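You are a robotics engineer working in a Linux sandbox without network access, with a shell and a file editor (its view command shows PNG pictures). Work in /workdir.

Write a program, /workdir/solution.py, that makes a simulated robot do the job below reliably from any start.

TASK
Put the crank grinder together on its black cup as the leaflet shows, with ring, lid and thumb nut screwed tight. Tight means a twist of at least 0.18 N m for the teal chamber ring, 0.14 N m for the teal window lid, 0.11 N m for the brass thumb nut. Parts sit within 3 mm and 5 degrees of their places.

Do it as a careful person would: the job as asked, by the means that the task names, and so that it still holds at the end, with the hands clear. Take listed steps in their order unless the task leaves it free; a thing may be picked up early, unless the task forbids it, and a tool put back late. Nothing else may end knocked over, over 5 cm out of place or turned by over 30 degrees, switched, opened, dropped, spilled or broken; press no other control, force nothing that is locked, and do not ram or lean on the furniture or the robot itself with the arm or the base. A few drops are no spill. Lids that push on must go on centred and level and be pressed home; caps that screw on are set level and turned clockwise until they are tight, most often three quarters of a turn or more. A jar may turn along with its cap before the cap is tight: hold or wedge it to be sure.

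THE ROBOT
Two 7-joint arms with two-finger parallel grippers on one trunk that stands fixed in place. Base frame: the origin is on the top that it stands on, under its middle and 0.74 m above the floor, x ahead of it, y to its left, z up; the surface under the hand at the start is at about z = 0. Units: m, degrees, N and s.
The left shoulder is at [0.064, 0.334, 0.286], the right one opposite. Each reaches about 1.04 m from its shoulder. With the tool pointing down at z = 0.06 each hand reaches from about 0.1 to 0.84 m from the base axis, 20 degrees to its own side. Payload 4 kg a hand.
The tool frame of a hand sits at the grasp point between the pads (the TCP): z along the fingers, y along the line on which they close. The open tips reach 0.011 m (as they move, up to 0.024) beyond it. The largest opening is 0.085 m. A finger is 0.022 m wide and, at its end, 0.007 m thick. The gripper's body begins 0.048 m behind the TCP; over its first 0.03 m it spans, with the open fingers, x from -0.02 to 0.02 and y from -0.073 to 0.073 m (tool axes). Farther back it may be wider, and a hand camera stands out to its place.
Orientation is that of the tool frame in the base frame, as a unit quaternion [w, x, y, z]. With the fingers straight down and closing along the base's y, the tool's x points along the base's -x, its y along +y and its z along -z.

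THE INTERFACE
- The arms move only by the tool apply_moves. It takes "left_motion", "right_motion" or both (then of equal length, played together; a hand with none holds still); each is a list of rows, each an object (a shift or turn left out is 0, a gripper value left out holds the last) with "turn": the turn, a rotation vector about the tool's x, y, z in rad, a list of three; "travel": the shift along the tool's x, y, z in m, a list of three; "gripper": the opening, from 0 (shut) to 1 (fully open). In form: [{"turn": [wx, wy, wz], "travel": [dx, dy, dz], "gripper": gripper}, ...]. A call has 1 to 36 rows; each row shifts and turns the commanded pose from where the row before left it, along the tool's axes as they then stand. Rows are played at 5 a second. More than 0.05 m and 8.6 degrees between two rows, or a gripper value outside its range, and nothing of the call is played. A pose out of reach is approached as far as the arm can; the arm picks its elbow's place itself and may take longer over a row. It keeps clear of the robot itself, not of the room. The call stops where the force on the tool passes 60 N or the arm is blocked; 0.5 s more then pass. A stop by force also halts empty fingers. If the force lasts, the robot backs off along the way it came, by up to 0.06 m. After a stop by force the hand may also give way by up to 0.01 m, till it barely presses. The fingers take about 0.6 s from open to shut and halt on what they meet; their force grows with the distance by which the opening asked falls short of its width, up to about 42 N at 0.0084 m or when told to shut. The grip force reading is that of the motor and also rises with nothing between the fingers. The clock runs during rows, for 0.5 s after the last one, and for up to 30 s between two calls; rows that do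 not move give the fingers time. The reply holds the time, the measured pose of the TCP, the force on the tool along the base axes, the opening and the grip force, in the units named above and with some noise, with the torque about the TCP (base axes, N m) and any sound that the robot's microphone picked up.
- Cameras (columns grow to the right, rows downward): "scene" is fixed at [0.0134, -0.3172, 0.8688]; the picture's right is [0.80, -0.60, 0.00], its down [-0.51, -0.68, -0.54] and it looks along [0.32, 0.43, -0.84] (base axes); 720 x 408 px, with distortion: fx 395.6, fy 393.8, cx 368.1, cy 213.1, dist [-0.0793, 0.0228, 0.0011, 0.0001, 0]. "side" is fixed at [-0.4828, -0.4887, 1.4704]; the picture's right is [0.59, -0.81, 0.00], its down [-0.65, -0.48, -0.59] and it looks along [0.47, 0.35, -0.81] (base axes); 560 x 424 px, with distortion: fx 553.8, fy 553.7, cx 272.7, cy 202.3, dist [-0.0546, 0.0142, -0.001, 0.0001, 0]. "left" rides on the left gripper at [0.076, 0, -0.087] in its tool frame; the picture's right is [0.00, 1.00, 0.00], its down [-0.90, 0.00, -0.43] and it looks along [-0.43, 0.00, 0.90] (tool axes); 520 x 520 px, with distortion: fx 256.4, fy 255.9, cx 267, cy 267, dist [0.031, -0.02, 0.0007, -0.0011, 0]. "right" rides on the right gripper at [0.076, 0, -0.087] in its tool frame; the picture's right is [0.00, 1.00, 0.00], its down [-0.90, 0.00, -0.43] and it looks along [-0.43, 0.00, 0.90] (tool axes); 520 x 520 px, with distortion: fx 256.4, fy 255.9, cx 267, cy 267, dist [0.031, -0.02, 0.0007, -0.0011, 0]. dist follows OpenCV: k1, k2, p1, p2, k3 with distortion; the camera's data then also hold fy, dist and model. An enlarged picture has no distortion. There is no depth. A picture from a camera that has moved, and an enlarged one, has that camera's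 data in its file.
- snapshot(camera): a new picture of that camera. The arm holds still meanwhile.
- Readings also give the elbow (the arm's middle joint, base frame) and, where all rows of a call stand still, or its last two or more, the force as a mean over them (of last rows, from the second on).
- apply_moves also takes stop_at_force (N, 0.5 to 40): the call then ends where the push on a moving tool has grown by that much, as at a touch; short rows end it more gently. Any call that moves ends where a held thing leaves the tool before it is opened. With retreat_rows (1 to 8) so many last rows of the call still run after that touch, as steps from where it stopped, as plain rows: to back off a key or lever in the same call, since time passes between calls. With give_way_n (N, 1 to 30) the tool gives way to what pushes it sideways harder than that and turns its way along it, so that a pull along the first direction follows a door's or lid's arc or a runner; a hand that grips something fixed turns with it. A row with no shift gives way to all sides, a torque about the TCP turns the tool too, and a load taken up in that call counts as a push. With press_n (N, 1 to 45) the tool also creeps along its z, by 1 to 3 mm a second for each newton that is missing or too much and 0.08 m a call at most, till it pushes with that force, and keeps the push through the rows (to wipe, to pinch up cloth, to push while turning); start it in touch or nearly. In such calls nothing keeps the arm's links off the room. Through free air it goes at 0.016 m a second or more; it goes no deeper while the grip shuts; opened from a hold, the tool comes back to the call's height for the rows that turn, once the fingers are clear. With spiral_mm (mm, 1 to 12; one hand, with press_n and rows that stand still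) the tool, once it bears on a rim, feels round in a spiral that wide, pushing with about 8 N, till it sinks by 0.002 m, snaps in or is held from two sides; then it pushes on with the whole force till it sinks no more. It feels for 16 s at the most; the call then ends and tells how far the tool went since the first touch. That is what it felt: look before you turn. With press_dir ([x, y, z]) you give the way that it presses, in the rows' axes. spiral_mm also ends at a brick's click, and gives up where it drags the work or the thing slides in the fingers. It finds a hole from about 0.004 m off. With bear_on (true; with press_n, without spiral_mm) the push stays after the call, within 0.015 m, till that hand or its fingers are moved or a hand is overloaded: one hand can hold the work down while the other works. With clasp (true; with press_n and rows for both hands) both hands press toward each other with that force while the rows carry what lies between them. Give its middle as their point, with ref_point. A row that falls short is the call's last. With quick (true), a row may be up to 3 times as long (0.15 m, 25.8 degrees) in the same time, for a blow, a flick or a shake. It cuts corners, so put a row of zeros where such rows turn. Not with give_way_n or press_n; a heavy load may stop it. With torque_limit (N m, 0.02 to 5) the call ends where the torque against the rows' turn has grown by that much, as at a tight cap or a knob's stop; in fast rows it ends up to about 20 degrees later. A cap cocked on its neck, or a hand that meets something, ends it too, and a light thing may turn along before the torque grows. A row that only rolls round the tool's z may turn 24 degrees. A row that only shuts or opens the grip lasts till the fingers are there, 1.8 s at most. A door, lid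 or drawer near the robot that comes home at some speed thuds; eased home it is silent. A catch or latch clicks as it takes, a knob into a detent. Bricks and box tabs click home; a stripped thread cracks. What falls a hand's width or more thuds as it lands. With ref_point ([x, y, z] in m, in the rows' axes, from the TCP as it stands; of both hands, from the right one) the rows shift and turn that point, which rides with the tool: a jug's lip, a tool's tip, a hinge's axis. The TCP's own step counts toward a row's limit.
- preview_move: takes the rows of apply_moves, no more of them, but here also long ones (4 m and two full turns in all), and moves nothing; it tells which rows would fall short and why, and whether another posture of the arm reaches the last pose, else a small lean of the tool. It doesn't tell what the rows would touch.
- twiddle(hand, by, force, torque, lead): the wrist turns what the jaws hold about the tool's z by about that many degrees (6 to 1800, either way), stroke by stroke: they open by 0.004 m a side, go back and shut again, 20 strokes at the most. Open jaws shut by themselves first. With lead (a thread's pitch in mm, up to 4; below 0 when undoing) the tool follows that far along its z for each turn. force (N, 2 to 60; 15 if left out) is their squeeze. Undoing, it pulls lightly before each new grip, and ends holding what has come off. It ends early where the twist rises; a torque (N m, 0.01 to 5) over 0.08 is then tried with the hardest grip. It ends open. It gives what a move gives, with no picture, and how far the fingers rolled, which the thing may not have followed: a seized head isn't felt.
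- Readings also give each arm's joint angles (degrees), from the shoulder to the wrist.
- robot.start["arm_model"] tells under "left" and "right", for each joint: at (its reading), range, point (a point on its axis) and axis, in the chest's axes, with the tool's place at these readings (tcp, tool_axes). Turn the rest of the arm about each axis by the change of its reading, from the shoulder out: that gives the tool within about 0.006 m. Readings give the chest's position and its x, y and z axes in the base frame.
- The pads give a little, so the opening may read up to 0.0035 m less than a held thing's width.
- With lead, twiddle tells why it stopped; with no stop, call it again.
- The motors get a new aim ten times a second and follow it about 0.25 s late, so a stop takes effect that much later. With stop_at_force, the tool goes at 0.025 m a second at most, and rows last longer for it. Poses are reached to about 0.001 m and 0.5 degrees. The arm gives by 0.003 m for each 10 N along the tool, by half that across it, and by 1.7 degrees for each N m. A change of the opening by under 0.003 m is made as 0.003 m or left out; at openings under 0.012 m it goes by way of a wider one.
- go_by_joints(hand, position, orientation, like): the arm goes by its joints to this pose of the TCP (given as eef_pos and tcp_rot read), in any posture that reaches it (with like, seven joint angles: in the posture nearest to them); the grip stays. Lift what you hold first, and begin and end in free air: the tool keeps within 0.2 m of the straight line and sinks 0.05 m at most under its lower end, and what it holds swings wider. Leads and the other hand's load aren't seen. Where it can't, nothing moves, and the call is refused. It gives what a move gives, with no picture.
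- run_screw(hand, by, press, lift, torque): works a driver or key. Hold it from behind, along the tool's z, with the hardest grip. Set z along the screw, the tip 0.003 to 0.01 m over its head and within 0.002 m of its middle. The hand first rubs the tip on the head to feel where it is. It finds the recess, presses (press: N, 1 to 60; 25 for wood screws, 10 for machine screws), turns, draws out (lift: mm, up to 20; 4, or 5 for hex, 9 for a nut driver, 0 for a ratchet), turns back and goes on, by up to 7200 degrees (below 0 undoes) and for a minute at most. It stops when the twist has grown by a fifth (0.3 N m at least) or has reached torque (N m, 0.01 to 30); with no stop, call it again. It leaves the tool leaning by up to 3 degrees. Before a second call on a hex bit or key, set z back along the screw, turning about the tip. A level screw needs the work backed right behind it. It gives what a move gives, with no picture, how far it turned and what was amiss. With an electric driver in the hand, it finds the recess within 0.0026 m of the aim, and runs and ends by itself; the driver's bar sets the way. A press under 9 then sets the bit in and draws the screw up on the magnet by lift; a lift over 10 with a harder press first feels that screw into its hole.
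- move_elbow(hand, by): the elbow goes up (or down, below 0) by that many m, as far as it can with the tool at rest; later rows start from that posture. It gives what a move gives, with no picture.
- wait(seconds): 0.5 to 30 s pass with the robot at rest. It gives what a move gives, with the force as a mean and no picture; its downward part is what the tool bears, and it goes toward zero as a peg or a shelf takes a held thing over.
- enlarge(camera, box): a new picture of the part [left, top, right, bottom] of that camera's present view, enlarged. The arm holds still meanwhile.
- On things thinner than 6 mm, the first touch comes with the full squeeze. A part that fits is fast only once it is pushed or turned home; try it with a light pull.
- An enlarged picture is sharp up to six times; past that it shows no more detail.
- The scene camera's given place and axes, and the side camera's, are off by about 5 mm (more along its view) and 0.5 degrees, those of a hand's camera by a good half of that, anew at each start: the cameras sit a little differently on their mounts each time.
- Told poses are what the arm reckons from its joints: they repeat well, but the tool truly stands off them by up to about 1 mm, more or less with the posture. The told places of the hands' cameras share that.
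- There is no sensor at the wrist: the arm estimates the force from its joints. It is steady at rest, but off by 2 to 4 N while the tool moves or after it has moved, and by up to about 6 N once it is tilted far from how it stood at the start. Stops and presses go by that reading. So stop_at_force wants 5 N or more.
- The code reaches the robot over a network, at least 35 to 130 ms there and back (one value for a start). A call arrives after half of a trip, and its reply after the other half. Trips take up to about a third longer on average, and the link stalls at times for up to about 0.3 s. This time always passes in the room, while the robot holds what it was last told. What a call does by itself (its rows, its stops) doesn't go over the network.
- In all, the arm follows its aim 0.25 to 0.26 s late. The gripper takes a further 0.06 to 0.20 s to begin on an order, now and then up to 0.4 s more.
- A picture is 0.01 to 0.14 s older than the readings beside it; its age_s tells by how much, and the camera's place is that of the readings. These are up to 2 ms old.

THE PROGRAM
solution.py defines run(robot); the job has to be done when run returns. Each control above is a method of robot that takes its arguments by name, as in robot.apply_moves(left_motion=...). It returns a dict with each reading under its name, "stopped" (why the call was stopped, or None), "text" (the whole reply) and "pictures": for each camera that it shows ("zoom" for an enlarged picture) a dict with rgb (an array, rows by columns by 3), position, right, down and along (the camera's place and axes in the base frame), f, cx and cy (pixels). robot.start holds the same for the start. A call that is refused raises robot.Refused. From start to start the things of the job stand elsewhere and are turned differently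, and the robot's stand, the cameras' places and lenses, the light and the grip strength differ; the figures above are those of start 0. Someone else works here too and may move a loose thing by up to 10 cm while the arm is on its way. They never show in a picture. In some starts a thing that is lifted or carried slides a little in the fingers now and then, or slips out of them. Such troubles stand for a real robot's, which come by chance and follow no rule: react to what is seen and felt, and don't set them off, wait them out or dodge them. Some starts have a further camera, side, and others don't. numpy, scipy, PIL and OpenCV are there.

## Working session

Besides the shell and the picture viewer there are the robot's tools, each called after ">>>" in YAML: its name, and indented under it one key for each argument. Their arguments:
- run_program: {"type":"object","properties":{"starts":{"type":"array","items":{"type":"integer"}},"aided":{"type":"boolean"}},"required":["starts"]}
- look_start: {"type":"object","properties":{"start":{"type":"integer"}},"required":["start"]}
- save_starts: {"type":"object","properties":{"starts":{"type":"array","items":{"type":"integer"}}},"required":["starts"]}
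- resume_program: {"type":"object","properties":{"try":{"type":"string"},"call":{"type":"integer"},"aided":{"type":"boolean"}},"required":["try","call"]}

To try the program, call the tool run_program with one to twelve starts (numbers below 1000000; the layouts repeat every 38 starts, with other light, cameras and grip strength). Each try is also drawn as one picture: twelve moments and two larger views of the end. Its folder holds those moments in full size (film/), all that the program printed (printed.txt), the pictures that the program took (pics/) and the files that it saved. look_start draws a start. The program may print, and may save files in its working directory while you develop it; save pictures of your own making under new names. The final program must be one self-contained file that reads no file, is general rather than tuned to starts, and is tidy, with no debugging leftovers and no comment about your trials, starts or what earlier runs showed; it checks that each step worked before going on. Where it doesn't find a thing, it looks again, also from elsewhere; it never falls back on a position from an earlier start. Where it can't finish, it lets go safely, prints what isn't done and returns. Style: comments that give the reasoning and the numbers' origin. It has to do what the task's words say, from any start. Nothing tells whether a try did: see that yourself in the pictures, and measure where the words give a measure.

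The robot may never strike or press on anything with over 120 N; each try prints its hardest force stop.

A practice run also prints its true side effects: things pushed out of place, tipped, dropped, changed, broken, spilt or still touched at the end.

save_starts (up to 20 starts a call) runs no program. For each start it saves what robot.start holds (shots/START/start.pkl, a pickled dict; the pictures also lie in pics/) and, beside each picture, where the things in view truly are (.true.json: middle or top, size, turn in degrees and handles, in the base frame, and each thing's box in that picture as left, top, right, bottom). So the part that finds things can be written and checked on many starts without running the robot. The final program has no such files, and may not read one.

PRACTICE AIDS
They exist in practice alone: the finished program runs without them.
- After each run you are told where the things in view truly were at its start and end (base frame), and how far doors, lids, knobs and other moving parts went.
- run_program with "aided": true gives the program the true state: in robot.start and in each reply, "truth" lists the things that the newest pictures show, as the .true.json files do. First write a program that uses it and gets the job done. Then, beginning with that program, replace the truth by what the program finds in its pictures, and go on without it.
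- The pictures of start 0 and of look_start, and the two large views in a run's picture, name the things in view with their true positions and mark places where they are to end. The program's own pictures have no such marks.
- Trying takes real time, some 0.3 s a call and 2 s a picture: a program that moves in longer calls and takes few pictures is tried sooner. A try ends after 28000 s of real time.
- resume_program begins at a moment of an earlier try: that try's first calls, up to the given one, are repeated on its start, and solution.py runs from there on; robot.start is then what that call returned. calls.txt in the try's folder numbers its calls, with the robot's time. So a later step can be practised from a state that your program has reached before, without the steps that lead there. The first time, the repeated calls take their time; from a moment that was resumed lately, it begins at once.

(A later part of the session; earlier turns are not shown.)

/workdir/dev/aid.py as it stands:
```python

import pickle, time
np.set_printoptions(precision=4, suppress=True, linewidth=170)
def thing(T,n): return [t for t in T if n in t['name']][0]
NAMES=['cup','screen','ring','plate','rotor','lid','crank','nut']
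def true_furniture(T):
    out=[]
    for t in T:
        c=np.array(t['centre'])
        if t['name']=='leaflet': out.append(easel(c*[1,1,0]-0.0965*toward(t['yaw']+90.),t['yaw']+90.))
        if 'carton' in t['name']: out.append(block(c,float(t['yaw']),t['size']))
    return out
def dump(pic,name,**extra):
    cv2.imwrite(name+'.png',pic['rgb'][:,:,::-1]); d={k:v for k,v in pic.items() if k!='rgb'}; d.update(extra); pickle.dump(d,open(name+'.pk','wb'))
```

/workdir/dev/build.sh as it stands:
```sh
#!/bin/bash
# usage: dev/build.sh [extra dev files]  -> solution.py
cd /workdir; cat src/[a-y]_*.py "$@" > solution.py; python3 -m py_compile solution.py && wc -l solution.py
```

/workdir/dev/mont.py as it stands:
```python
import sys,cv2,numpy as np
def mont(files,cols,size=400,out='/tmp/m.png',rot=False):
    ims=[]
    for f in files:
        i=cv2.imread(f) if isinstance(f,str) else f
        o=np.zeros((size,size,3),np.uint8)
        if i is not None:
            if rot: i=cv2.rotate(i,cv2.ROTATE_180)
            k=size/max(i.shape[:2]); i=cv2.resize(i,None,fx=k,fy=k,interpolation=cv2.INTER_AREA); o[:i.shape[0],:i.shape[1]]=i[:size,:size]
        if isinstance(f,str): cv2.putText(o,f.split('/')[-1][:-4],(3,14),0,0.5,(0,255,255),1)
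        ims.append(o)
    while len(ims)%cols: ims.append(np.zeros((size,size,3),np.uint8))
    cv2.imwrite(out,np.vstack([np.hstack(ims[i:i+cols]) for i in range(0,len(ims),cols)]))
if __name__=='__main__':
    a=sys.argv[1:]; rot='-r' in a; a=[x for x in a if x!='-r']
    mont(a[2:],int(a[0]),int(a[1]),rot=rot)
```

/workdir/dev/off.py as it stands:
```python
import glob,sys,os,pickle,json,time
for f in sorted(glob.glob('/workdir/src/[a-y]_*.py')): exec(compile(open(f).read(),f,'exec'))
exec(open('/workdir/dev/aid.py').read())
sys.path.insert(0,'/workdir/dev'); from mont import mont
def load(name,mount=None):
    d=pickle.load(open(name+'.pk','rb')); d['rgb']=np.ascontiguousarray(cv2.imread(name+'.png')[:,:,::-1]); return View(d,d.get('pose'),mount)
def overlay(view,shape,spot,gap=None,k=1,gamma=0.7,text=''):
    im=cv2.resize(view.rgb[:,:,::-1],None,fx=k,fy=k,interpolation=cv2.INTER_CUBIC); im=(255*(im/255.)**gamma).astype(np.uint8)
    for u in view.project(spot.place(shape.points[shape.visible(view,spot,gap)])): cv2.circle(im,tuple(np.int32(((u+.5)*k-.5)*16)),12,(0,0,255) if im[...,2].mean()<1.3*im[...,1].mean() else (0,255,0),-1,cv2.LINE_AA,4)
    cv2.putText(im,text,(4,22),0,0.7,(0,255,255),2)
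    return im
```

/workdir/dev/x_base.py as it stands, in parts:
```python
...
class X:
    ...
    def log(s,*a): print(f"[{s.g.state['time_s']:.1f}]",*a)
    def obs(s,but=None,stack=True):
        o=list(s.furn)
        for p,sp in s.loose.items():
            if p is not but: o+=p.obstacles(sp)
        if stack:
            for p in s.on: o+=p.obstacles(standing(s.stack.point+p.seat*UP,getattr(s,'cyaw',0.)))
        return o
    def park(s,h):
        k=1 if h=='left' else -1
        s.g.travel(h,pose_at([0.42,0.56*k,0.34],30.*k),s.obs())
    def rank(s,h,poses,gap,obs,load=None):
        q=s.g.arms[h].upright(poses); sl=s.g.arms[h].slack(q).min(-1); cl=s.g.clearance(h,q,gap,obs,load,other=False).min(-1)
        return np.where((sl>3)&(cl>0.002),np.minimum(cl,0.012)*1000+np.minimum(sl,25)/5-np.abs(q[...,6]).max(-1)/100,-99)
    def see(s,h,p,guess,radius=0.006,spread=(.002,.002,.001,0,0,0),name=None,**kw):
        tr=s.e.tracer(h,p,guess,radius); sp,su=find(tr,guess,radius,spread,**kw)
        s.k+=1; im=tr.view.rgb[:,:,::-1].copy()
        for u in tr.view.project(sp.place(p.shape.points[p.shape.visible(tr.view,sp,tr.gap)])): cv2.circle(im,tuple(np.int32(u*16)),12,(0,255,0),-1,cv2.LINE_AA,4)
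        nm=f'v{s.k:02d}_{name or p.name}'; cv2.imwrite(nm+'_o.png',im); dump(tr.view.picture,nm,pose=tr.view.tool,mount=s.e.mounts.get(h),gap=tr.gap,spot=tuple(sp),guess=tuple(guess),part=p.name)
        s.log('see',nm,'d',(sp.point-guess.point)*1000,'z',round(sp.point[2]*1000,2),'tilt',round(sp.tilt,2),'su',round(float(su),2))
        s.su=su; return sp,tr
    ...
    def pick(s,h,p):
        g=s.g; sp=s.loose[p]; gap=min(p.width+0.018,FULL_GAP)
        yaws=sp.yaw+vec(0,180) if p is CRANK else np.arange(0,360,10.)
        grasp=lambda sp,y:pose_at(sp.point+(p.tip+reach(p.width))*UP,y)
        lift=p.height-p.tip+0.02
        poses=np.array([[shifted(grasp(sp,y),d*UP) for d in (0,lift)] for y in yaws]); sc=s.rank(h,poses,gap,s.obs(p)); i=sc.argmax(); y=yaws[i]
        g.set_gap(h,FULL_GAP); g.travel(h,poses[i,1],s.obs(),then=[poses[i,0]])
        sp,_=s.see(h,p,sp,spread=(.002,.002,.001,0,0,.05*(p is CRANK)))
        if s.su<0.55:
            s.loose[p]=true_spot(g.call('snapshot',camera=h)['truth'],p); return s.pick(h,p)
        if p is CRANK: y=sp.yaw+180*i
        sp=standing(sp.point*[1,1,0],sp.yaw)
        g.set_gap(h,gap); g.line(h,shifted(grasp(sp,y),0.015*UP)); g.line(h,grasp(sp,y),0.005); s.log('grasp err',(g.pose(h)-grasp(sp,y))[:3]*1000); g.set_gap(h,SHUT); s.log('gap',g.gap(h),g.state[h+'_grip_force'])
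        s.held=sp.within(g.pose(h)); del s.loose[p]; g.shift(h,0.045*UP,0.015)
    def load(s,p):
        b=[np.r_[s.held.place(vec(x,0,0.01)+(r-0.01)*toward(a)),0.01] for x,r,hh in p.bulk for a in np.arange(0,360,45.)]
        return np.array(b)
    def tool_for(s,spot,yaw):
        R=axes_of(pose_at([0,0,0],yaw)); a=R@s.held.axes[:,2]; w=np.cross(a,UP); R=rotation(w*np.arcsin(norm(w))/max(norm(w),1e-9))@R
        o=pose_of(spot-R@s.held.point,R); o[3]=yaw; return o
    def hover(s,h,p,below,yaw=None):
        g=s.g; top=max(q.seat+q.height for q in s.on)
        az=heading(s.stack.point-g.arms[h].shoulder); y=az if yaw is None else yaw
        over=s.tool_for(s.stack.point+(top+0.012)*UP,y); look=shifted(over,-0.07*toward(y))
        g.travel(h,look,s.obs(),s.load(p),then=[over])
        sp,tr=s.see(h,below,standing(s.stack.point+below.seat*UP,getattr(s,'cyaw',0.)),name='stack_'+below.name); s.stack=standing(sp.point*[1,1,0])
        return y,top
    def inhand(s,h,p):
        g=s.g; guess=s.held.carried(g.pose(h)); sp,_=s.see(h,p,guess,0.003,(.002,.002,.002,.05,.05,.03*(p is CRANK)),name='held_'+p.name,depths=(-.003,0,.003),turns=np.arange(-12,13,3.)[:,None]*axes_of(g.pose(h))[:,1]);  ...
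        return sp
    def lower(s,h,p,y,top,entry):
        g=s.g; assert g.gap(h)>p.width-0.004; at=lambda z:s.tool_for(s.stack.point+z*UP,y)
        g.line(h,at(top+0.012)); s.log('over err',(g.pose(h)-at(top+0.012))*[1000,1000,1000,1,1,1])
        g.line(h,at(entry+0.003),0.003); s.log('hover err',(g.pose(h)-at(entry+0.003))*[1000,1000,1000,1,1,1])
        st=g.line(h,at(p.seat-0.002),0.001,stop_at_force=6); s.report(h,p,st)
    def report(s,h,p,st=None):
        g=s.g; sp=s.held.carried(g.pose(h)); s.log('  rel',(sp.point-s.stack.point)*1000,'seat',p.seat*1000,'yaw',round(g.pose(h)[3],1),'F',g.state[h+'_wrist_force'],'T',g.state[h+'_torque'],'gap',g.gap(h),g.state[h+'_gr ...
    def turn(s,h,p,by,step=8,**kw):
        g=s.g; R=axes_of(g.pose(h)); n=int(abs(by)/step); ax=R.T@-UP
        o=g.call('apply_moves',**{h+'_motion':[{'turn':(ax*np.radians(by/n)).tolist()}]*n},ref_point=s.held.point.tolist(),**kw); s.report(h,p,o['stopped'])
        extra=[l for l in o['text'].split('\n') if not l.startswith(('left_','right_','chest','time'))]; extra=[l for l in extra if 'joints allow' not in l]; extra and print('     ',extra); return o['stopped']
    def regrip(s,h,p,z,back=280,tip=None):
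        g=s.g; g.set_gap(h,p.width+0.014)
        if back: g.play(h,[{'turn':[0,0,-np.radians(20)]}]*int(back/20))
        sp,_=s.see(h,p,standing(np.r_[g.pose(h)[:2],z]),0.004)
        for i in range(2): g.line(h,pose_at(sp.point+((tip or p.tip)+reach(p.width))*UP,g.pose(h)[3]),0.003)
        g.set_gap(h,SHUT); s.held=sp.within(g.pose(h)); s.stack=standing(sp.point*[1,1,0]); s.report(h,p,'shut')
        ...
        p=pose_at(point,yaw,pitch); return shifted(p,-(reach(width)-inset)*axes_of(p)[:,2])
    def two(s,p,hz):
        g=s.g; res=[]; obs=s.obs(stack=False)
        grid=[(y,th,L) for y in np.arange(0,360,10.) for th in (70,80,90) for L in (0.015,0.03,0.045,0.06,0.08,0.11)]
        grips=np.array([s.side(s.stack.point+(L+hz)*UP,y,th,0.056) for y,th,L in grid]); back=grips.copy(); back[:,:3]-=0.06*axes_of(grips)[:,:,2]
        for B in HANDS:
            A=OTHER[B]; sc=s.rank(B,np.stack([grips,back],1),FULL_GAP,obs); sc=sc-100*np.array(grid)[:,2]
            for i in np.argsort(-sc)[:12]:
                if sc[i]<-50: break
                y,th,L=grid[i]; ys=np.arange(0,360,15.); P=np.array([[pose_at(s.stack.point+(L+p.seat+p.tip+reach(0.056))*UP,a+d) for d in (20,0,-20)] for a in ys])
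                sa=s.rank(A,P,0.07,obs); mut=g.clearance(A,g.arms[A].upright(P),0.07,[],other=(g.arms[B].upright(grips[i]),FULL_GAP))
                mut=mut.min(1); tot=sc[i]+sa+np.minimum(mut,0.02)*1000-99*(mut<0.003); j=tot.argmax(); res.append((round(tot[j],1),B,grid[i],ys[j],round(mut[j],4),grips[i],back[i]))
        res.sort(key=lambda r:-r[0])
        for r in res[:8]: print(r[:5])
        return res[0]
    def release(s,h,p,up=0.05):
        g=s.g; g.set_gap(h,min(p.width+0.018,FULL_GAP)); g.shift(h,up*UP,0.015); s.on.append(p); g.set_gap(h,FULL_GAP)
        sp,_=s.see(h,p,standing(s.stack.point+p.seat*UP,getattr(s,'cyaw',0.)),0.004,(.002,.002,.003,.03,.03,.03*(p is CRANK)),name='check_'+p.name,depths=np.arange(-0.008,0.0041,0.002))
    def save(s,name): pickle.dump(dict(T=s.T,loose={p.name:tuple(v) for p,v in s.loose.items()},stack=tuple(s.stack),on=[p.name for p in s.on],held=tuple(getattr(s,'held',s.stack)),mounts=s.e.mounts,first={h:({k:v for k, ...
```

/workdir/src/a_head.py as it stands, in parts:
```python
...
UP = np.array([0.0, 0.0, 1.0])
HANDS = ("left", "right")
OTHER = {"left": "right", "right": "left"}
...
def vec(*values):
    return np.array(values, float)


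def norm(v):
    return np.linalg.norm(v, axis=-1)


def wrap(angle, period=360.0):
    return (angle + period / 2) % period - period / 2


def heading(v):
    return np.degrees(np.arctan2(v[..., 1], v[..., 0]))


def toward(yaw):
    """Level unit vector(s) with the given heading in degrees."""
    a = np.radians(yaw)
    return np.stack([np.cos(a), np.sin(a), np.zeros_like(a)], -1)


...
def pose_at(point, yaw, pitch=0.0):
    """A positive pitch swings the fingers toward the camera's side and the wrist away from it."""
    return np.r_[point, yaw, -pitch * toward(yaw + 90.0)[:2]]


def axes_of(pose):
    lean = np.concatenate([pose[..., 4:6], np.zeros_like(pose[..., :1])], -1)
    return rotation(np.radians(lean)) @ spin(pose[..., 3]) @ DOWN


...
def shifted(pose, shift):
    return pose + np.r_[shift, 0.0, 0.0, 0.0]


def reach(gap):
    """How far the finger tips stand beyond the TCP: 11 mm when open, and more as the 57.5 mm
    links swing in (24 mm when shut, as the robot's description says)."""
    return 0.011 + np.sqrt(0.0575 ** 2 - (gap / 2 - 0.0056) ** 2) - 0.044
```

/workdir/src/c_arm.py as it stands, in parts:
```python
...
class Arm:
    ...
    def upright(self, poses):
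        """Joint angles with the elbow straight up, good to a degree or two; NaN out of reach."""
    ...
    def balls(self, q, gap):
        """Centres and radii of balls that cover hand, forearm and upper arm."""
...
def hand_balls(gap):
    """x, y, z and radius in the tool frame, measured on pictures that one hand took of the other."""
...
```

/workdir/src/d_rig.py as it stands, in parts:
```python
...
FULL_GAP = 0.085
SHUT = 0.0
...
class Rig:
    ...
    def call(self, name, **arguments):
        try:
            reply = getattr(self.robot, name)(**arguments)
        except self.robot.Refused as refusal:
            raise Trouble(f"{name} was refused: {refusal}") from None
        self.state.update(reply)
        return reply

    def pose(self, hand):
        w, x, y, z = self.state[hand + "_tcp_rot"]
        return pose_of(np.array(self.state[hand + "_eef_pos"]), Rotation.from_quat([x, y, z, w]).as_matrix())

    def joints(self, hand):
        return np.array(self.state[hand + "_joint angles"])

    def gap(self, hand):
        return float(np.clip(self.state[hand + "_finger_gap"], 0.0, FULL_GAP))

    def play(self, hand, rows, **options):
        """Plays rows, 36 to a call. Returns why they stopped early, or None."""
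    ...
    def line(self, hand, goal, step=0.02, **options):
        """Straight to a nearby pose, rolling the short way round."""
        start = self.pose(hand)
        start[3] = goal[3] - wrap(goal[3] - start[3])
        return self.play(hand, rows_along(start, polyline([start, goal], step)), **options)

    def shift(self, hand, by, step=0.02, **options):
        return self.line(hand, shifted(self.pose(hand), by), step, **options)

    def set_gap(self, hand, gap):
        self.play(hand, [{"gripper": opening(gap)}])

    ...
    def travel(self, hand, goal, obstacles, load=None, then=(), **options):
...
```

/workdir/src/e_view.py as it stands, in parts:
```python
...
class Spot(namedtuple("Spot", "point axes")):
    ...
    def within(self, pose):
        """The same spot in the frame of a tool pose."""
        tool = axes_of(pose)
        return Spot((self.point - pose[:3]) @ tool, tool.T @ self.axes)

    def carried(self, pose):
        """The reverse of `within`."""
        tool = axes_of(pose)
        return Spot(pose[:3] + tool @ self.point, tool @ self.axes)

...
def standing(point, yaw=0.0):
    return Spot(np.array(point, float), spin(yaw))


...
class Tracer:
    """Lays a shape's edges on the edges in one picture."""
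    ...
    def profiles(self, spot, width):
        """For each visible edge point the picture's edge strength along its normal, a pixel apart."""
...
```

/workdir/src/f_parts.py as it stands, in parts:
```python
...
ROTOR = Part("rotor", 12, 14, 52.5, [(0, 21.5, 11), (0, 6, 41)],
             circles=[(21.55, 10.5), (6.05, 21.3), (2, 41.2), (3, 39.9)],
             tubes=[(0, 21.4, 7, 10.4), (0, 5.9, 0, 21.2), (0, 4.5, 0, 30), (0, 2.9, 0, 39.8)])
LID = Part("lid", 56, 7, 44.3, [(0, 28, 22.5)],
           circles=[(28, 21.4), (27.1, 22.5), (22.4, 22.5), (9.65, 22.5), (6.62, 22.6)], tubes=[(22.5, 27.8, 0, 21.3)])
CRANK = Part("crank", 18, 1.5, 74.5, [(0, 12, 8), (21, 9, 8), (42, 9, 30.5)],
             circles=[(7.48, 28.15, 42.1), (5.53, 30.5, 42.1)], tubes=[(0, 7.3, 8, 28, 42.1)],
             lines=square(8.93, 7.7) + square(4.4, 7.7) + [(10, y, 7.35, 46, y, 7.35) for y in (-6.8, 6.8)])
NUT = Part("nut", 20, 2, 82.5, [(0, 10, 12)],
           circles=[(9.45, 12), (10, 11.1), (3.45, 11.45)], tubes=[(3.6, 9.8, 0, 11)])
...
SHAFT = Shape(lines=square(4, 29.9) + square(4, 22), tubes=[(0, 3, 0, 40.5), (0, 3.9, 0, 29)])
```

>>> resume_program:
  try: "014_start4"
  call: 151
  aided: true

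```text
start 4: the program ran to its end; ended at 298 s after 65 calls; force stops 0; side effects: none; picture: runs/015_start4/film.png
truly, at the start (base frame, m): black catch cup middle [0.415, -0.105, 0.011], turned -65.0 degrees; gold sifting screen middle [0.531, 0.26, 0.006], turned -34.0 degrees; red toothed plate middle [0.439, -0.29, 0.008], turned -92.0 degrees; purple rotor middle [0.214, 0.134, 0.021], turned 147.0 degrees; grinder crank middle [0.42, 0.067, 0.015], turned 21.0 degrees; teal chamber ring middle [0.42, -0.008, 0.017], turned -93.0 degrees; teal window lid middle [0.436, 0.239, 0.011], turned -13.0 degrees; brass thumb nut middle [0.376, 0.167, 0.006], turned -44.0 degrees; stock carton middle [0.4, -0.47, 0.045], turned -87.0 degrees; leaflet middle [0.699, 0.03, 0.133], turned -90.0 degrees
truly, at the end (base frame, m): black catch cup middle [0.419, -0.109, 0.011], turned 164.0 degrees; gold sifting screen middle [0.418, -0.109, 0.023], turned 154.0 degrees; red toothed plate middle [0.418, -0.108, 0.053], turned -70.0 degrees; purple rotor middle [0.418, -0.108, 0.073], turned 109.0 degrees; grinder crank middle [0.42, 0.067, 0.015], turned 21.0 degrees; teal chamber ring middle [0.419, -0.109, 0.033], turned -101.0 degrees; teal window lid middle [0.436, 0.239, 0.011], turned -13.0 degrees; brass thumb nut middle [0.376, 0.167, 0.006], turned -44.0 degrees; stock carton middle [0.4, 0.53, 0.045], turned -93.0 degrees; leaflet middle [0.699, 0.03, 0.133], turned -90.0 degrees; stock carton middle [0.4, -0.47, 0.045], turned -87.0 degrees
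51]
[259.8] gap 0.0483 25.9
[261.0] see v06_held_plate d [ 0.8865 -0.2204  0.3616] z 45.66 tilt 0.21 su 0.93
[261.0] held [ 0.4856 -0.1502 26.8384]
[263.5] see v07_stack_ring d [-0.1144  0.0102  0.0094] z 16.21 tilt 0.0 su 0.8
[263.5] see v08_held_plate d [-0.0011 -0.7112 -0.1076] z 60.85 tilt 0.06 su 0.92
[263.5] held [ 0.1115  0.4545 26.9468]
[265.4] over err [ 0.5105 -0.2636 -0.4473  0.13    0.0163  0.0695]
[266.6] hover err [ 0.6105  0.5364 -0.1473  0.13    0.1578 -0.0095]
[269.1]   rel [-0.2717  0.0578 45.4525] seat 45.3 yaw 31.3 F [1.5, -1.0, 0.9] T [0.21, 0.26, 0.08] gap 0.0483 25.8  [('cup', 164.0, 0.011), ('plate', -70.0, 0.053)]
[272.5] see v09_check_plate d [-0.7083  0.1259 -0.084 ] z 45.22 tilt 0.08 su 0.89
[276.7] see v10_rotor d [ 0.6791 -0.3558 -0.302 ] z -0.3 tilt 0.0 su 0.89
[281.1] grasp err [0.2209 0.0558 0.4014]
[282.1] gap 0.0115 25.6
[283.3] see v11_held_rotor d [-0.1168 -0.6853 -0.4444] z 45.16 tilt 0.44 su 0.88
[283.3] held [-1.0444 -0.3809 39.2401]
[286.9] see v12_stack_plate d [-0.7696  0.467  -0.1403] z 45.16 tilt 0.0 su 0.93
[286.9] see v13_held_rotor d [ 0.8581 -0.4041  0.0962] z 72.85 tilt 0.33 su 0.87
[286.9] held [-0.5249  0.4137 39.1531]
[288.8] over err [ 0.6747  0.2984 -0.2514  0.0104  0.0863 -0.013 ]
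[290.2] hover err [-0.3253  0.1984 -0.0514  0.0104  0.0863 -0.013 ]
[293.9]   rel [-0.2409  0.2787 51.9475] seat 52.5 yaw 31.6 F [-0.5, -0.8, -1.0] T [0.15, -0.1, 0.08] gap 0.0115 26.3 stopped in row 14 (right hand): the force on the tool changed by as mu [('cup', 164.0, 0.011), ('rotor', 109.0, 0.073)]
[297.9] see v14_check_rotor d [-0.5233  0.6117 -0.0117] z 52.49 tilt 0.29 su 0.84
[{'name': 'red toothed plate', 'centre': [0.418, -0.108, 0.053], 'size': [0.049, 0.049, 0.016], 'yaw': -70.0, 'tilt': 0, 'foot_top_z': [0.045, 0.061]}, {'name': 'purple rotor', 'centre': [0.418, -0.108, 0.073], 'size': [0.043, 0.043, 0.041], 'yaw': 109.0, 'tilt': 0, 'foot_top_z': [0.052, 0.093]}, {'name': 'teal chamber ring', 'centre': [0.419, -0.109, 0.033], 'size': [0.056, 0.056, 0.033], 'yaw': -101.0, 'tilt': 0, 'foot_top_z': [0.016, 0.049]}, {'name': 'stock carton', 'centre': [0.4, 0.53, 0.045], 'size': [0.13, 0.2, 0.09], 'yaw': -93.0, 'tilt': 0, 'foot_top_z': [0.0, 0.09]}, {'name': 'leaflet', 'centre': [0.699, 0.03, 0.133], 'size': [0.42, 0.193, 0.265], 'yaw': -90.0, 'tilt': 0, 'foot_top_z': [0.0, 0.265]}, {'name': 'stock carton', 'centre': [0.4, -0.47, 0.045], 'size': [0.13, 0.2, 0.09], 'yaw': -87.0, 'tilt': 0, 'foot_top_z': [0.0, 0.09]}]
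```

```bash
cd /workdir; cat runs/015_start4/printed.txt | cut -c1-260 | head -22; python3 dev/mont.py 4 400 runs/015_start4/v{05..14}*_o.png
```

```text
[221.6]   rel [ 0.1242 -0.9188 16.5012] seat 16.2 yaw -113.0 F [2.0, -1.5, 1.6] T [0.2, 0.23, 0.01] gap 0.055 24.4 stopped in row 8 (left hand): the force on the tool changed by as much [('cup', 164.0, 0.011), ('ring', -101.0, 0.033)]
[238.7] see v01_ring d [-0.2519 -1.5142 -5.722 ] z 10.48 tilt 0.0 su 0.88
[242.5] see v02_ring d [ 0.5422 -2.4659 -5.2435] z 10.96 tilt 0.0 su 0.8
[244.4] see v03_ring d [ 0.529  -2.3033 -6.0273] z 10.17 tilt 0.0 su 0.87
[248.2] see v04_ring d [ 1.6321 -1.7518 -6.0022] z 10.2 tilt 0.0 su 0.85
[248.2] mount right [ 0.0012 -0.001  -0.0053 -0.0033 -0.0046  0.0022] 0.8036686
[254.4] see v05_plate d [ 0.2662 -0.551   0.0331] z 0.03 tilt 0.0 su 0.92
[258.0] grasp err [ 0.6338 -0.549  -0.0051]
[259.8] gap 0.0483 25.9
[261.0] see v06_held_plate d [ 0.8865 -0.2204  0.3616] z 45.66 tilt 0.21 su 0.93
[261.0] held [ 0.4856 -0.1502 26.8384]
[263.5] see v07_stack_ring d [-0.1144  0.0102  0.0094] z 16.21 tilt 0.0 su 0.8
[263.5] see v08_held_plate d [-0.0011 -0.7112 -0.1076] z 60.85 tilt 0.06 su 0.92
[263.5] held [ 0.1115  0.4545 26.9468]
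[265.4] over err [ 0.5105 -0.2636 -0.4473  0.13    0.0163  0.0695]
[266.6] hover err [ 0.6105  0.5364 -0.1473  0.13    0.1578 -0.0095]
[269.1]   rel [-0.2717  0.0578 45.4525] seat 45.3 yaw 31.3 F [1.5, -1.0, 0.9] T [0.21, 0.26, 0.08] gap 0.0483 25.8  [('cup', 164.0, 0.011), ('plate', -70.0, 0.053)]
[272.5] see v09_check_plate d [-0.7083  0.1259 -0.084 ] z 45.22 tilt 0.08 su 0.89
[276.7] see v10_rotor d [ 0.6791 -0.3558 -0.302 ] z -0.3 tilt 0.0 su 0.89
[281.1] grasp err [0.2209 0.0558 0.4014]
[282.1] gap 0.0115 25.6
[283.3] see v11_held_rotor d [-0.1168 -0.6853 -0.4444] z 45.16 tilt 0.44 su 0.88
```

View /tmp/m.png

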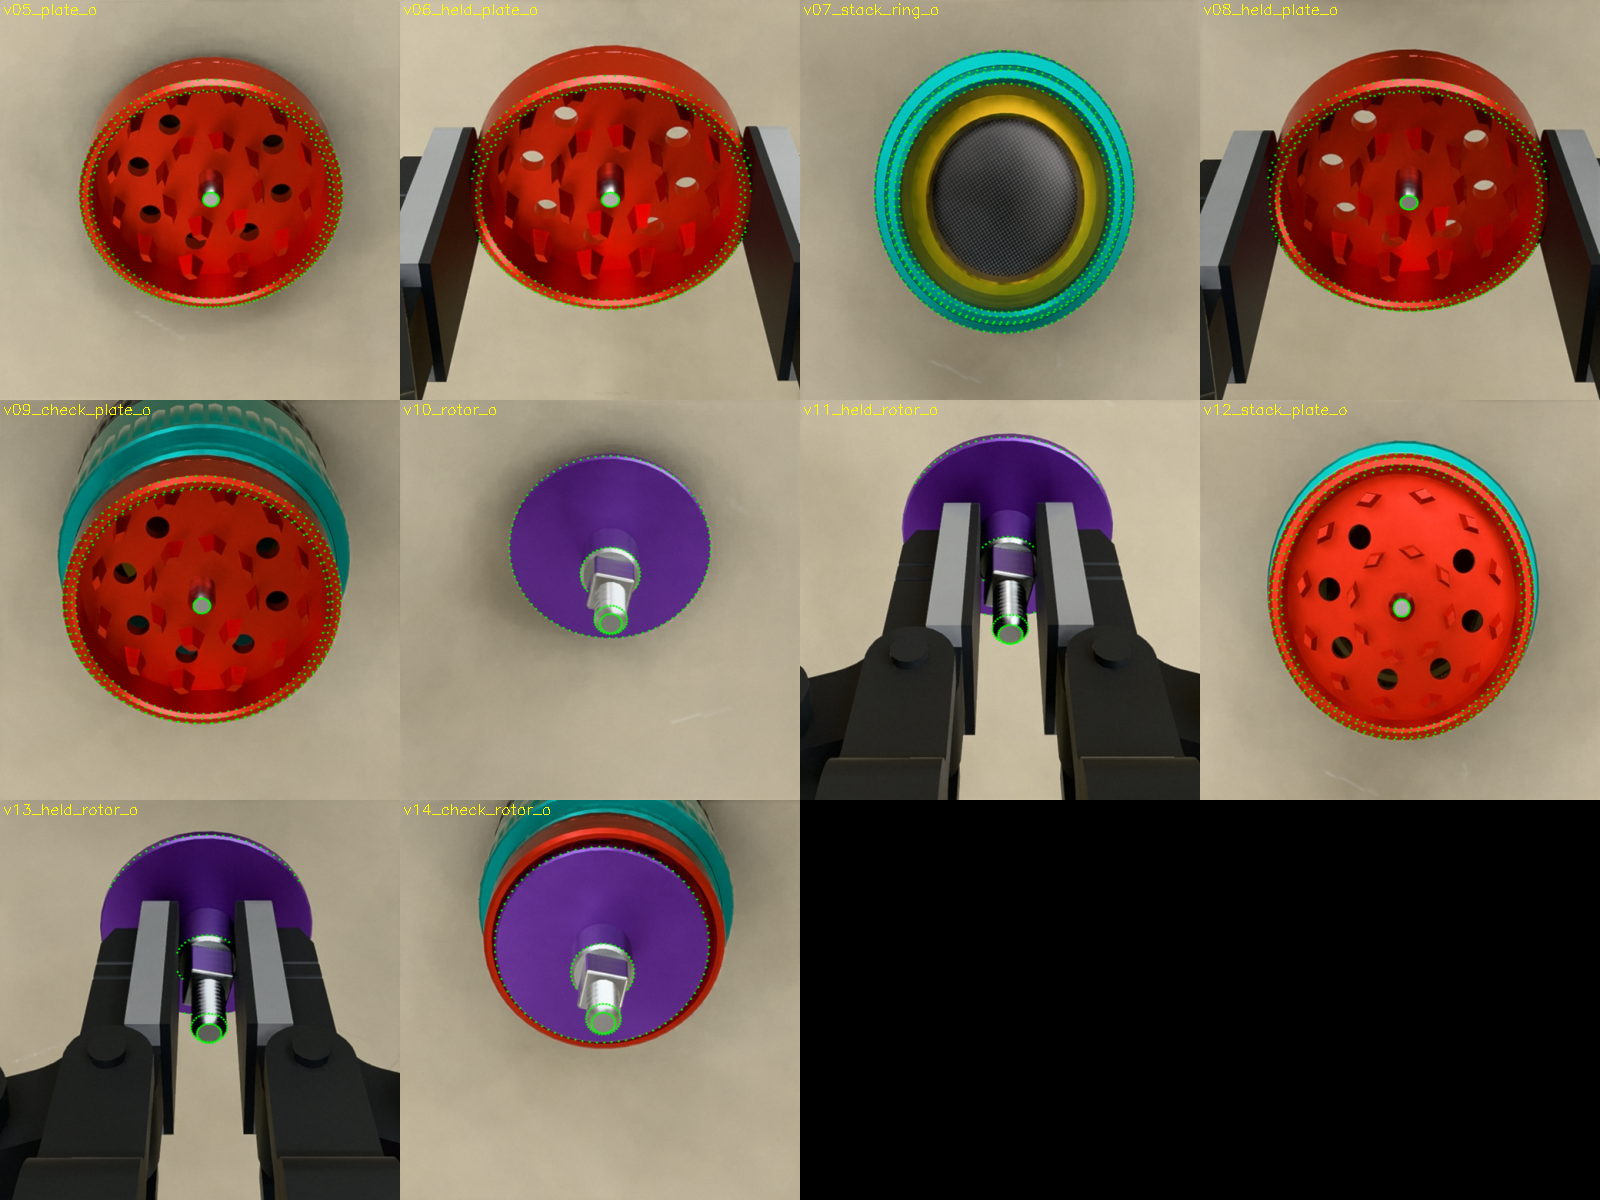

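```bash
cd /workdir; cat > dev/t_mut.py <<'E'
exec(open('/workdir/dev/off.py').read())
def hb(pose,gap):
    b=hand_balls(gap); return pose[:3]+b[:,:3]@axes_of(pose).T,b[:,3]
def side(point,yaw,pitch,width,inset=0.010):
    p=pose_at(point,yaw,pitch); return shifted(p,-(reach(width)-inset)*axes_of(p)[:,2])
def mut(a,b): return (norm(a[0][:,None]-b[0])-a[1][:,None]-b[1]).min()
for name,hz,tz in (('ring',0.002,0.030),('lid',0.026,0.054)):
  for th in (60,70,75,80,85,90):
    B=hb(side(hz*UP,0.,th,0.056),FULL_GAP)
    print(name,th,'low',round((B[0][:,2]-B[1]).min()*1000),[int(1000*mut(B,hb(pose_at((tz+reach(.056))*UP,y),0.07))) for y in np.arange(0,181,15.)])
for th in (45,60,70,80,90,-45,-55,-65,-75,-90):
  for d in (0,30,60):
    kn=vec(-0.0421,0,0.0745+0.02)
    B=hb(side(kn,float(d+(180 if th<0 else 0)),th,0.015,0.008),0.035)
    print('nut',th,d,'low',round((B[0][:,2]-B[1]).min()*1000),[int(1000*mut(B,hb(pose_at((0.0845+reach(.02))*UP,y),0.032))) for y in np.arange(0,360,30.)])
E
python3 dev/t_mut.py
```

```text
ring 60 low -6 [-26, -23, -16, -8, -15, -28, -39, -28, -15, -2, -8, -20, -15]
ring 70 low -26 [-5, -2, 2, 8, -4, -16, -22, -16, -4, 8, 5, -7, -13]
ring 75 low -36 [6, 8, 13, 15, 1, -9, -14, -9, 1, 15, 10, -3, -8]
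ring 80 low -46 [18, 19, 19, 20, 9, -1, -5, -1, 9, 20, 17, 4, 0]
ring 85 low -55 [20, 21, 20, 22, 17, 8, 4, 8, 17, 22, 20, 14, 9]
ring 90 low -65 [21, 21, 21, 24, 26, 18, 15, 18, 26, 24, 21, 21, 20]
lid 60 low 18 [-26, -23, -16, -8, -15, -28, -39, -28, -15, -2, -8, -20, -15]
lid 70 low -2 [-5, -2, 2, 8, -4, -16, -22, -16, -4, 8, 5, -7, -13]
lid 75 low -12 [6, 8, 13, 15, 1, -9, -14, -9, 1, 15, 10, -3, -8]
lid 80 low -22 [18, 19, 19, 20, 9, -1, -5, -1, 9, 20, 17, 4, 0]
lid 85 low -31 [20, 21, 20, 22, 17, 8, 4, 8, 17, 22, 20, 14, 9]
lid 90 low -41 [21, 21, 21, 24, 26, 18, 15, 18, 26, 24, 21, 21, 20]
nut 45 0 low 84 [-14, -5, -1, -1, -3, -25, -20, -25, -3, -1, -1, -5]
nut 45 30 low 84 [-14, -11, -3, -3, -3, -20, -25, -27, -12, -3, -3, -3]
nut 45 60 low 84 [-15, -17, -8, -8, -10, -13, -26, -24, -19, -15, -10, -12]
nut 60 0 low 83 [11, 9, 7, 9, 7, 0, -22, 0, 7, 9, 7, 9]
nut 60 30 low 83 [10, 9, 12, 0, -3, 0, -11, -16, 4, 0, -3, 0]
nut 60 60 low 83 [4, -1, 1, -9, -10, -7, -6, -27, -9, -9, -10, -7]
nut 70 0 low 69 [21, 10, 8, 10, 8, 10, -8, 10, 8, 10, 8, 10]
nut 70 30 low 69 [11, 21, 12, 0, -2, 0, 1, -7, 12, 0, -2, 0]
nut 70 60 low 69 [4, 13, 2, -9, -12, -6, 4, -17, -5, -9, -12, -6]
nut 80 0 low 48 [22, 11, 8, 10, 8, 11, 11, 11, 8, 10, 8, 11]
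nut 80 30 low 48 [12, 22, 13, 1, -1, 0, 12, 9, 13, 1, -1, 0]
nut 80 60 low 48 [5, 14, 3, -8, -12, -6, 5, 1, 3, -8, -12, -6]
nut 90 0 low 28 [23, 12, 9, 11, 9, 12, 23, 12, 9, 11, 9, 12]
nut 90 30 low 28 [13, 23, 13, 2, 0, 1, 13, 23, 13, 2, 0, 1]
nut 90 60 low 28 [5, 14, 4, -7, -11, -5, 5, 14, 4, -7, -11, -5]
nut -45 0 low 84 [0, 9, 6, 2, 6, -2, -38, -2, 6, 2, 6, 9]
nut -45 30 low 84 [0, 0, 11, 0, -3, 0, -23, -27, 11, 0, -3, 0]
nut -45 60 low 84 [-3, -11, -4, -8, -10, -12, -3, -44, -12, -8, -10, -12]
nut -55 0 low 69 [20, 9, 7, 9, 7, 9, -17, 9, 7, 9, 7, 9]
nut -55 30 low 69 [11, 17, 11, 0, -3, 0, -7, -15, 11, 0, -3, 0]
nut -55 60 low 69 [2, 7, 1, -9, -10, -7, 2, -25, -10, -9, -10, -7]
nut -65 0 low 44 [20, 10, 7, 10, 7, 10, 3, 10, 7, 10, 7, 10]
nut -65 30 low 44 [11, 21, 12, 0, -2, 0, 11, 2, 12, 0, -2, 0]
nut -65 60 low 44 [4, 12, 2, -9, -11, -7, 4, -4, 1, -9, -11, -7]
nut -75 0 low 21 [21, 11, 8, 10, 8, 11, 21, 11, 8, 10, 8, 11]
nut -75 30 low 21 [12, 22, 12, 1, -2, 0, 12, 21, 12, 1, -2, 0]
nut -75 60 low 21 [4, 13, 2, -8, -12, -6, 4, 13, 2, -8, -12, -6]
nut -90 0 low -11 [23, 12, 9, 11, 9, 12, 23, 12, 9, 11, 9, 12]
nut -90 30 low -12 [13, 23, 13, 2, 0, 1, 13, 23, 13, 2, 0, 1]
nut -90 60 low -11 [5, 14, 4, -7, -11, -5, 5, 14, 4, -7, -11, -5]
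```

```bash
cd /workdir; tail -1 runs/015_start4/calls.txt
python3 - <<'E'
s=open('/workdir/dev/x_base.py').read()
i=s.index("    def two("); j=s.index("    def release(")
s=s[:i]+'''    def two(s,p,hz):
        g=s.g; res=[]; obs=s.obs(stack=False)
        grid=[(y,th,L) for y in np.arange(0,360,10.) for th in (80,90) for L in (0.03,0.045,0.06,0.08,0.11)]
        grips=np.array([s.side(s.stack.point+(L+hz)*UP,y,th,0.056) for y,th,L in grid]); back=grips.copy(); back[:,:3]-=0.06*axes_of(grips)[:,:,2]
        for B in HANDS:
            A=OTHER[B]; sc=s.rank(B,np.stack([grips,back],1),FULL_GAP,obs); sc=sc-100*np.array(grid)[:,2]
            for i in np.argsort(-sc)[:40]:
                if sc[i]<-50: break
                y,th,L=grid[i]; ys=y+vec(-30,-15,0,15,30); P=np.array([[pose_at(s.stack.point+(L+p.seat+p.tip+reach(0.056))*UP,a+d) for d in (20,0,-20)] for a in ys])
                qa=g.arms[A].upright(P); qb=g.arms[B].upright(grips[i]); sa=s.rank(A,P,0.07,obs)
                ca,ra=g.arms[A].balls(qa[:,1],0.07); cb,rb=g.arms[B].balls(qb,FULL_GAP); mut=(norm(ca[:,-12:,None]-cb[-12:])-ra[-12:,None]-rb[-12:]).min((1,2))
                tot=sc[i]+sa+np.minimum(mut,0.25)*50; j=tot.argmax(); res.append((round(float(tot[j]),1),B,tuple(map(float,grid[i])),float(ys[j]),round(float(mut[j]),4),grips[i],back[i]))
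        res.sort(key=lambda r:-r[0])
        for r in res[:5]: print(r[:5])
        return res[0]
'''+s[j:]
open('/workdir/dev/x_base.py','w').write(s)
E
cat > dev/e7.py <<'E'
def run(robot):
    s=X(robot,'/workdir/runs/015_start4/st.pk'); g=s.g
    s.park('right'); h='left'; az=heading(s.stack.point-g.arms[h].shoulder)
    s.pick(h,LID); y,top=s.hover(h,LID,ROTOR,az+140); s.inhand(h,LID); s.lower(h,LID,y,top,0.0735)
    for k in range(3):
        if k: s.regrip(h,LID,z); g.shift(h,-0.001*UP)
        g.shift(h,-0.003*UP); st=s.turn(h,LID,280); g.shift(h,0.003*UP); z=s.inhand(h,LID).point[2]
    s.release(h,LID); sp,_=s.see(h,LID,standing(np.r_[g.pose(h)[:2],LID.seat])); s.stack=standing(sp.point*[1,1,0]); s.park(h)
    _,B,(y,th,L),ya,_,grip,back=s.two(LID,0.026); A=OTHER[B]
    at=pose_at(s.stack.point+(LID.seat+0.01+reach(0.056))*UP,ya+20)
    g.travel(B,back,s.obs(),then=[grip]); print(g.joints(B))
    g.travel(A,shifted(at,0.06*UP),s.obs()); g.line(A,at,0.01); g.line(A,at); g.set_gap(A,SHUT); s.held=standing(s.stack.point+LID.seat*UP).within(g.pose(A))
    g.shift(A,L*UP,0.01); s.report(A,LID)
    print(g.line(B,grip,0.01)); g.set_gap(B,SHUT); s.report(A,LID); print(g.gap(B),g.state[B+'_wrist_force'],g.state[B+'_torque'])
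    g.call('snapshot',camera='side')
    for tl in (0.45,0.3):
        st=s.turn(A,LID,30,step=1,torque_limit=tl); print('      B',g.state[B+'_torque'],round(g.pose(B)[3],2))
    g.set_gap(B,FULL_GAP); s.report(A,LID,'B open'); print('      B',g.state[B+'_torque']); g.play(B,[{'travel':[0,0,-0.015]}]*5)
    st=g.shift(A,-(L-0.004)*UP,0.005); st=g.shift(A,-0.008*UP,0.001,stop_at_force=6); s.report(A,LID,st); g.set_gap(A,0.075); g.shift(A,0.06*UP)
    s.park(A); s.park(B); s.save('st.pk')
E
dev/build.sh dev/aid.py dev/x_base.py dev/e7.py
```

```text
216 298.3 s snapshot
846 solution.py
```

>>> resume_program:
  try: "015_start4"
  call: 216
  aided: true

```text
start 4: the program ran to its end; ended at 445 s after 74 calls; force stops 0; side effects: none; picture: runs/016_start4/film.png
truly, at the start (base frame, m): black catch cup middle [0.415, -0.105, 0.011], turned -65.0 degrees; gold sifting screen middle [0.531, 0.26, 0.006], turned -34.0 degrees; red toothed plate middle [0.439, -0.29, 0.008], turned -92.0 degrees; purple rotor middle [0.214, 0.134, 0.021], turned 147.0 degrees; grinder crank middle [0.42, 0.067, 0.015], turned 21.0 degrees; teal chamber ring middle [0.42, -0.008, 0.017], turned -93.0 degrees; teal window lid middle [0.436, 0.239, 0.011], turned -13.0 degrees; brass thumb nut middle [0.376, 0.167, 0.006], turned -44.0 degrees; stock carton middle [0.4, -0.47, 0.045], turned -87.0 degrees; leaflet middle [0.699, 0.03, 0.133], turned -90.0 degrees
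truly, at the end (base frame, m): black catch cup middle [0.42, -0.109, 0.011], turned 21.0 degrees; gold sifting screen middle [0.42, -0.108, 0.023], turned 12.0 degrees; red toothed plate middle [0.42, -0.109, 0.053], turned 142.0 degrees; purple rotor middle [0.42, -0.109, 0.073], turned -35.0 degrees; grinder crank middle [0.42, 0.067, 0.015], turned 21.0 degrees; teal chamber ring middle [0.42, -0.109, 0.033], turned 119.0 degrees; teal window lid middle [0.42, -0.109, 0.056], turned -58.0 degrees; brass thumb nut middle [0.376, 0.167, 0.006], turned -44.0 degrees; stock carton middle [0.4, 0.53, 0.045], turned -93.0 degrees; stock carton middle [0.4, -0.47, 0.045], turned -87.0 degrees
('lid', -117.0, 0.057)]
[362.2] see v06_held_lid d [-0.2515  0.1651  0.471 ] z 45.82 tilt 0.36 su 0.84
[362.2] held [ 0.2249  0.6523 26.1779]
[368.6] see v07_lid d [-0.7776 -0.0867 -0.5423] z 45.28 tilt 0.0 su 0.87
[372.1]   rel [ 0.      0.     45.2793] seat 44.3 yaw 89.4 F [1.4, -0.8, 0.1] T [-0.03, 0.29, -0.16] gap 0.056 26.0 shut [('cup', 118.0, 0.011), ('lid', -117.0, 0.057)]
[381.3]   rel [ 0.0445 -0.6688 43.6838] seat 44.3 yaw 169.6 F [0.9, -0.4, 1.9] T [0.03, 0.13, -0.03] gap 0.0557 25.9  [('cup', 22.0, 0.011), ('lid', -38.0, 0.056)]
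[382.9] see v08_held_lid d [0.1261 1.0132 1.4214] z 46.1 tilt 0.26 su 0.82
[382.9] held [ 0.0269  0.4714 25.494 ]
[387.4] see v09_check_lid d [0.7272 0.3981 0.2475] z 44.55 tilt 0.28 su 0.84
[387.4] see v10_lid d [1.9693 0.4112 0.0421] z 44.34 tilt 0.0 su 0.85
(36.1, 'left', (250.0, 80.0, 0.03), 280.0, 0.2198)
(35.1, 'left', (240.0, 80.0, 0.06), 270.0, 0.2134)
(35.0, 'left', (250.0, 80.0, 0.045), 280.0, 0.2204)
(33.8, 'left', (250.0, 80.0, 0.06), 280.0, 0.2212)
(33.4, 'left', (240.0, 80.0, 0.08), 270.0, 0.2144)
[ 10.8  71.7   1.4  90.5 -78.   84.7 162.6]
[410.8]   rel [-0.7006 -1.0003 74.7   ] seat 44.3 yaw -60.0 F [-1.3, -1.9, -4.4] T [0.35, -0.25, -0.16] gap 0.056 25.1  [('cup', 21.0, 0.041), ('lid', -39.0, 0.086)]
None
[414.5]   rel [-0.5 -0.8 74.3] seat 44.3 yaw -59.9 F [-0.9, -1.9, -4.2] T [0.29, -0.22, -0.14] gap 0.056 25.3  [('cup', 21.0, 0.04), ('lid', -38.0, 0.086)]
0.056 [5.0, 6.6, 1.1] [-0.38, 0.46, -0.63]
[424.0]   rel [-0.2457 -0.1632 74.6002] seat 44.3 yaw -90.2 F [-0.3, -0.8, -2.2] T [0.14, -0.07, -0.03] gap 0.055 24.1  [('cup', 21.0, 0.04), ('lid', -58.0, 0.086)]
      B [-0.53, 0.41, -0.7] -109.97
[425.4]   rel [-0.6572 -0.0618 74.8002] seat 44.3 yaw -91.9 F [0.2, -0.1, -4.3] T [0.11, -0.07, -0.04] gap 0.055 23.9 stopped in row 4 (right hand): the torque grew by the amount asked; th [('cup', 20.0, 0.04), ('lid', -59.0, 0.086)]
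      ['stopped in row 4 (right hand): the torque grew by the amount asked; the commanded pose is now the measured one']
      B [-0.58, 0.5, -0.69] -110.51
[426.6]   rel [-0.7562  0.0381 74.8002] seat 44.3 yaw -91.8 F [0.0, -0.2, -4.3] T [0.17, -0.02, -0.04] gap 0.055 23.6 B open [('cup', 20.0, 0.04), ('lid', -59.0, 0.086)]
      B [-0.6, 0.5, -0.72]
[432.2]   rel [-0.1562 -0.0619 45.7002] seat 44.3 yaw -91.8 F [0.3, -2.4, -3.8] T [0.3, 0.07, 0.08] gap 0.055 23.6 stopped in row 8 (right hand): the force on the tool changed by as muc [('cup', 20.0, 0.011), ('lid', -59.0, 0.056)]
```

```bash
cd /workdir; cat runs/016_start4/printed.txt | cut -c1-250 | head -32
```

```text
[306.8] see v01_lid d [-0.1196  0.0516 -0.3893] z -0.39 tilt 0.0 su 0.92
[310.6] grasp err [ 0.2196  0.9484 -0.4574]
[312.4] gap 0.056 26.0
[319.6] see v02_stack_rotor d [-0.9927  1.2598  0.164 ] z 52.66 tilt 0.0 su 0.96
[319.6] see v03_held_lid d [-0.4227 -0.3149 -0.4352] z 104.17 tilt 0.14 su 0.92
[319.6] held [-0.5787 -0.0572 27.1367]
[321.5] over err [-0.9827 -0.4683 -0.1323 -0.131   0.1381 -0.0384]
[324.1] hover err [ 0.9173  0.3317 -0.5323  0.1115  0.1381 -0.039 ]
[331.6]   rel [ 0.6777 -0.5416 46.967 ] seat 44.3 yaw 89.6 F [1.6, -0.8, -0.5] T [0.02, 0.29, 0.01] gap 0.0557 24.7 stopped in row 34 (left hand): the force on the tool changed by as muc [('cup', 163.0, 0.011), ('lid', 84.0, 0.059)]
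[340.1]   rel [ 1.088  -0.2341 45.7671] seat 44.3 yaw 169.3 F [3.2, 0.2, 4.6] T [-0.07, 0.4, 0.03] gap 0.0557 25.4  [('cup', 124.0, 0.011), ('lid', 163.0, 0.058)]
[341.6] see v04_held_lid d [1.0353 0.0952 1.4108] z 48.38 tilt 0.31 su 0.82
[341.6] held [-1.5875  0.2269 25.7321]
[348.6] see v05_lid d [ 0.9358 -0.457  -2.028 ] z 46.35 tilt 0.0 su 0.87
[352.1]   rel [ 0.    0.   46.35] seat 44.3 yaw 89.4 F [0.5, 1.8, -0.2] T [-0.26, 0.17, -0.02] gap 0.0557 25.8 shut [('cup', 124.0, 0.011), ('lid', 162.0, 0.058)]
[361.4]   rel [ 1.9678 -0.6932 45.2501] seat 44.3 yaw 169.3 F [1.1, -1.2, 3.8] T [0.09, 0.03, -0.05] gap 0.0557 25.9  [('cup', 118.0, 0.011), ('lid', -117.0, 0.057)]
[362.2] see v06_held_lid d [-0.2515  0.1651  0.471 ] z 45.82 tilt 0.36 su 0.84
[362.2] held [ 0.2249  0.6523 26.1779]
[368.6] see v07_lid d [-0.7776 -0.0867 -0.5423] z 45.28 tilt 0.0 su 0.87
[372.1]   rel [ 0.      0.     45.2793] seat 44.3 yaw 89.4 F [1.4, -0.8, 0.1] T [-0.03, 0.29, -0.16] gap 0.056 26.0 shut [('cup', 118.0, 0.011), ('lid', -117.0, 0.057)]
[381.3]   rel [ 0.0445 -0.6688 43.6838] seat 44.3 yaw 169.6 F [0.9, -0.4, 1.9] T [0.03, 0.13, -0.03] gap 0.0557 25.9  [('cup', 22.0, 0.011), ('lid', -38.0, 0.056)]
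[382.9] see v08_held_lid d [0.1261 1.0132 1.4214] z 46.1 tilt 0.26 su 0.82
[382.9] held [ 0.0269  0.4714 25.494 ]
[387.4] see v09_check_lid d [0.7272 0.3981 0.2475] z 44.55 tilt 0.28 su 0.84
[387.4] see v10_lid d [1.9693 0.4112 0.0421] z 44.34 tilt 0.0 su 0.85
(36.1, 'left', (250.0, 80.0, 0.03), 280.0, 0.2198)
(35.1, 'left', (240.0, 80.0, 0.06), 270.0, 0.2134)
(35.0, 'left', (250.0, 80.0, 0.045), 280.0, 0.2204)
(33.8, 'left', (250.0, 80.0, 0.06), 280.0, 0.2212)
(33.4, 'left', (240.0, 80.0, 0.08), 270.0, 0.2144)
[ 10.8  71.7   1.4  90.5 -78.   84.7 162.6]
[410.8]   rel [-0.7006 -1.0003 74.7   ] seat 44.3 yaw -60.0 F [-1.3, -1.9, -4.4] T [0.35, -0.25, -0.16] gap 0.056 25.1  [('cup', 21.0, 0.041), ('lid', -39.0, 0.086)]
None
```

```bash
cd /workdir; tail -1 runs/016_start4/calls.txt
python3 - <<'E'
s=open('/workdir/dev/x_base.py').read()
s=s.replace("in ('cup',p.name) or p is NUT and 'crank' in t['name']","in ('cup',p.name) or p is NUT and 'crank' in t['name'] or p is LID and 'ring' in t['name'] or p is CRANK and 'rotor' in t['name']")
s=s.replace("    def release(","""    def shaft(s,tr,sp):
        t=Tracer(tr.view,SHAFT); ys=np.arange(0,90,1.); sc=np.array([(np.minimum(t.profiles(standing(sp.point,a),1)[3],0.15)**0.5).mean() for a in ys])
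        s.log('shaft',ys[sc.argmax()],round(sc.max(),3),round(np.median(sc),3),'true',thing(s.g.state['truth'],'rotor')['yaw']%90); return ys[sc.argmax()]
    def release(""")
open('/workdir/dev/x_base.py','w').write(s)
E
cat > dev/e7.py <<'E'
def run(robot):
    s=X(robot,'/workdir/runs/016_start4/st.pk'); g=s.g; h='right'; B='left'; phi=250.
    s.pick(h,CRANK); s.inhand(h,CRANK)
    rel=s.held.carried(g.pose(h)).yaw-g.pose(h)[3]; az=heading(s.stack.point-g.arms[h].shoulder)
    top=0.0935; y=az+wrap(phi+180-rel-az); print('rel',rel,'y',y,'az',az)
    over=s.tool_for(s.stack.point+(top+0.012)*UP,y)
    for side in (0.05,0):
        g.travel(h,shifted(over,-0.07*toward(y)+side*toward(y+90)),s.obs(),s.load(CRANK))
        sp,tr=s.see(h,ROTOR,standing(s.stack.point+ROTOR.seat*UP)); a=s.shaft(tr,sp); s.see(h,LID,standing(s.stack.point+LID.seat*UP))
        if side: ya=a
    s.stack=standing(sp.point*[1,1,0]); s.inhand(h,CRANK); rel=s.held.carried(g.pose(h)).yaw-g.pose(h)[3]
    y=y+wrap(ya-(y+rel),90); s.lower(h,CRANK,y,top,0.0824); s.cyaw=y+rel
    s.save('st0.pk')
    s.turn(h,CRANK,wrap(y+rel-(phi+180)),step=4) if abs(wrap(y+rel-(phi+180)))>4 else 0
    s.cyaw=s.held.carried(g.pose(h)).yaw; s.release(h,CRANK); s.save('st.pk')
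E
dev/build.sh dev/aid.py dev/x_base.py dev/e7.py
```

```text
290 445.4 s apply_moves
844 solution.py
```

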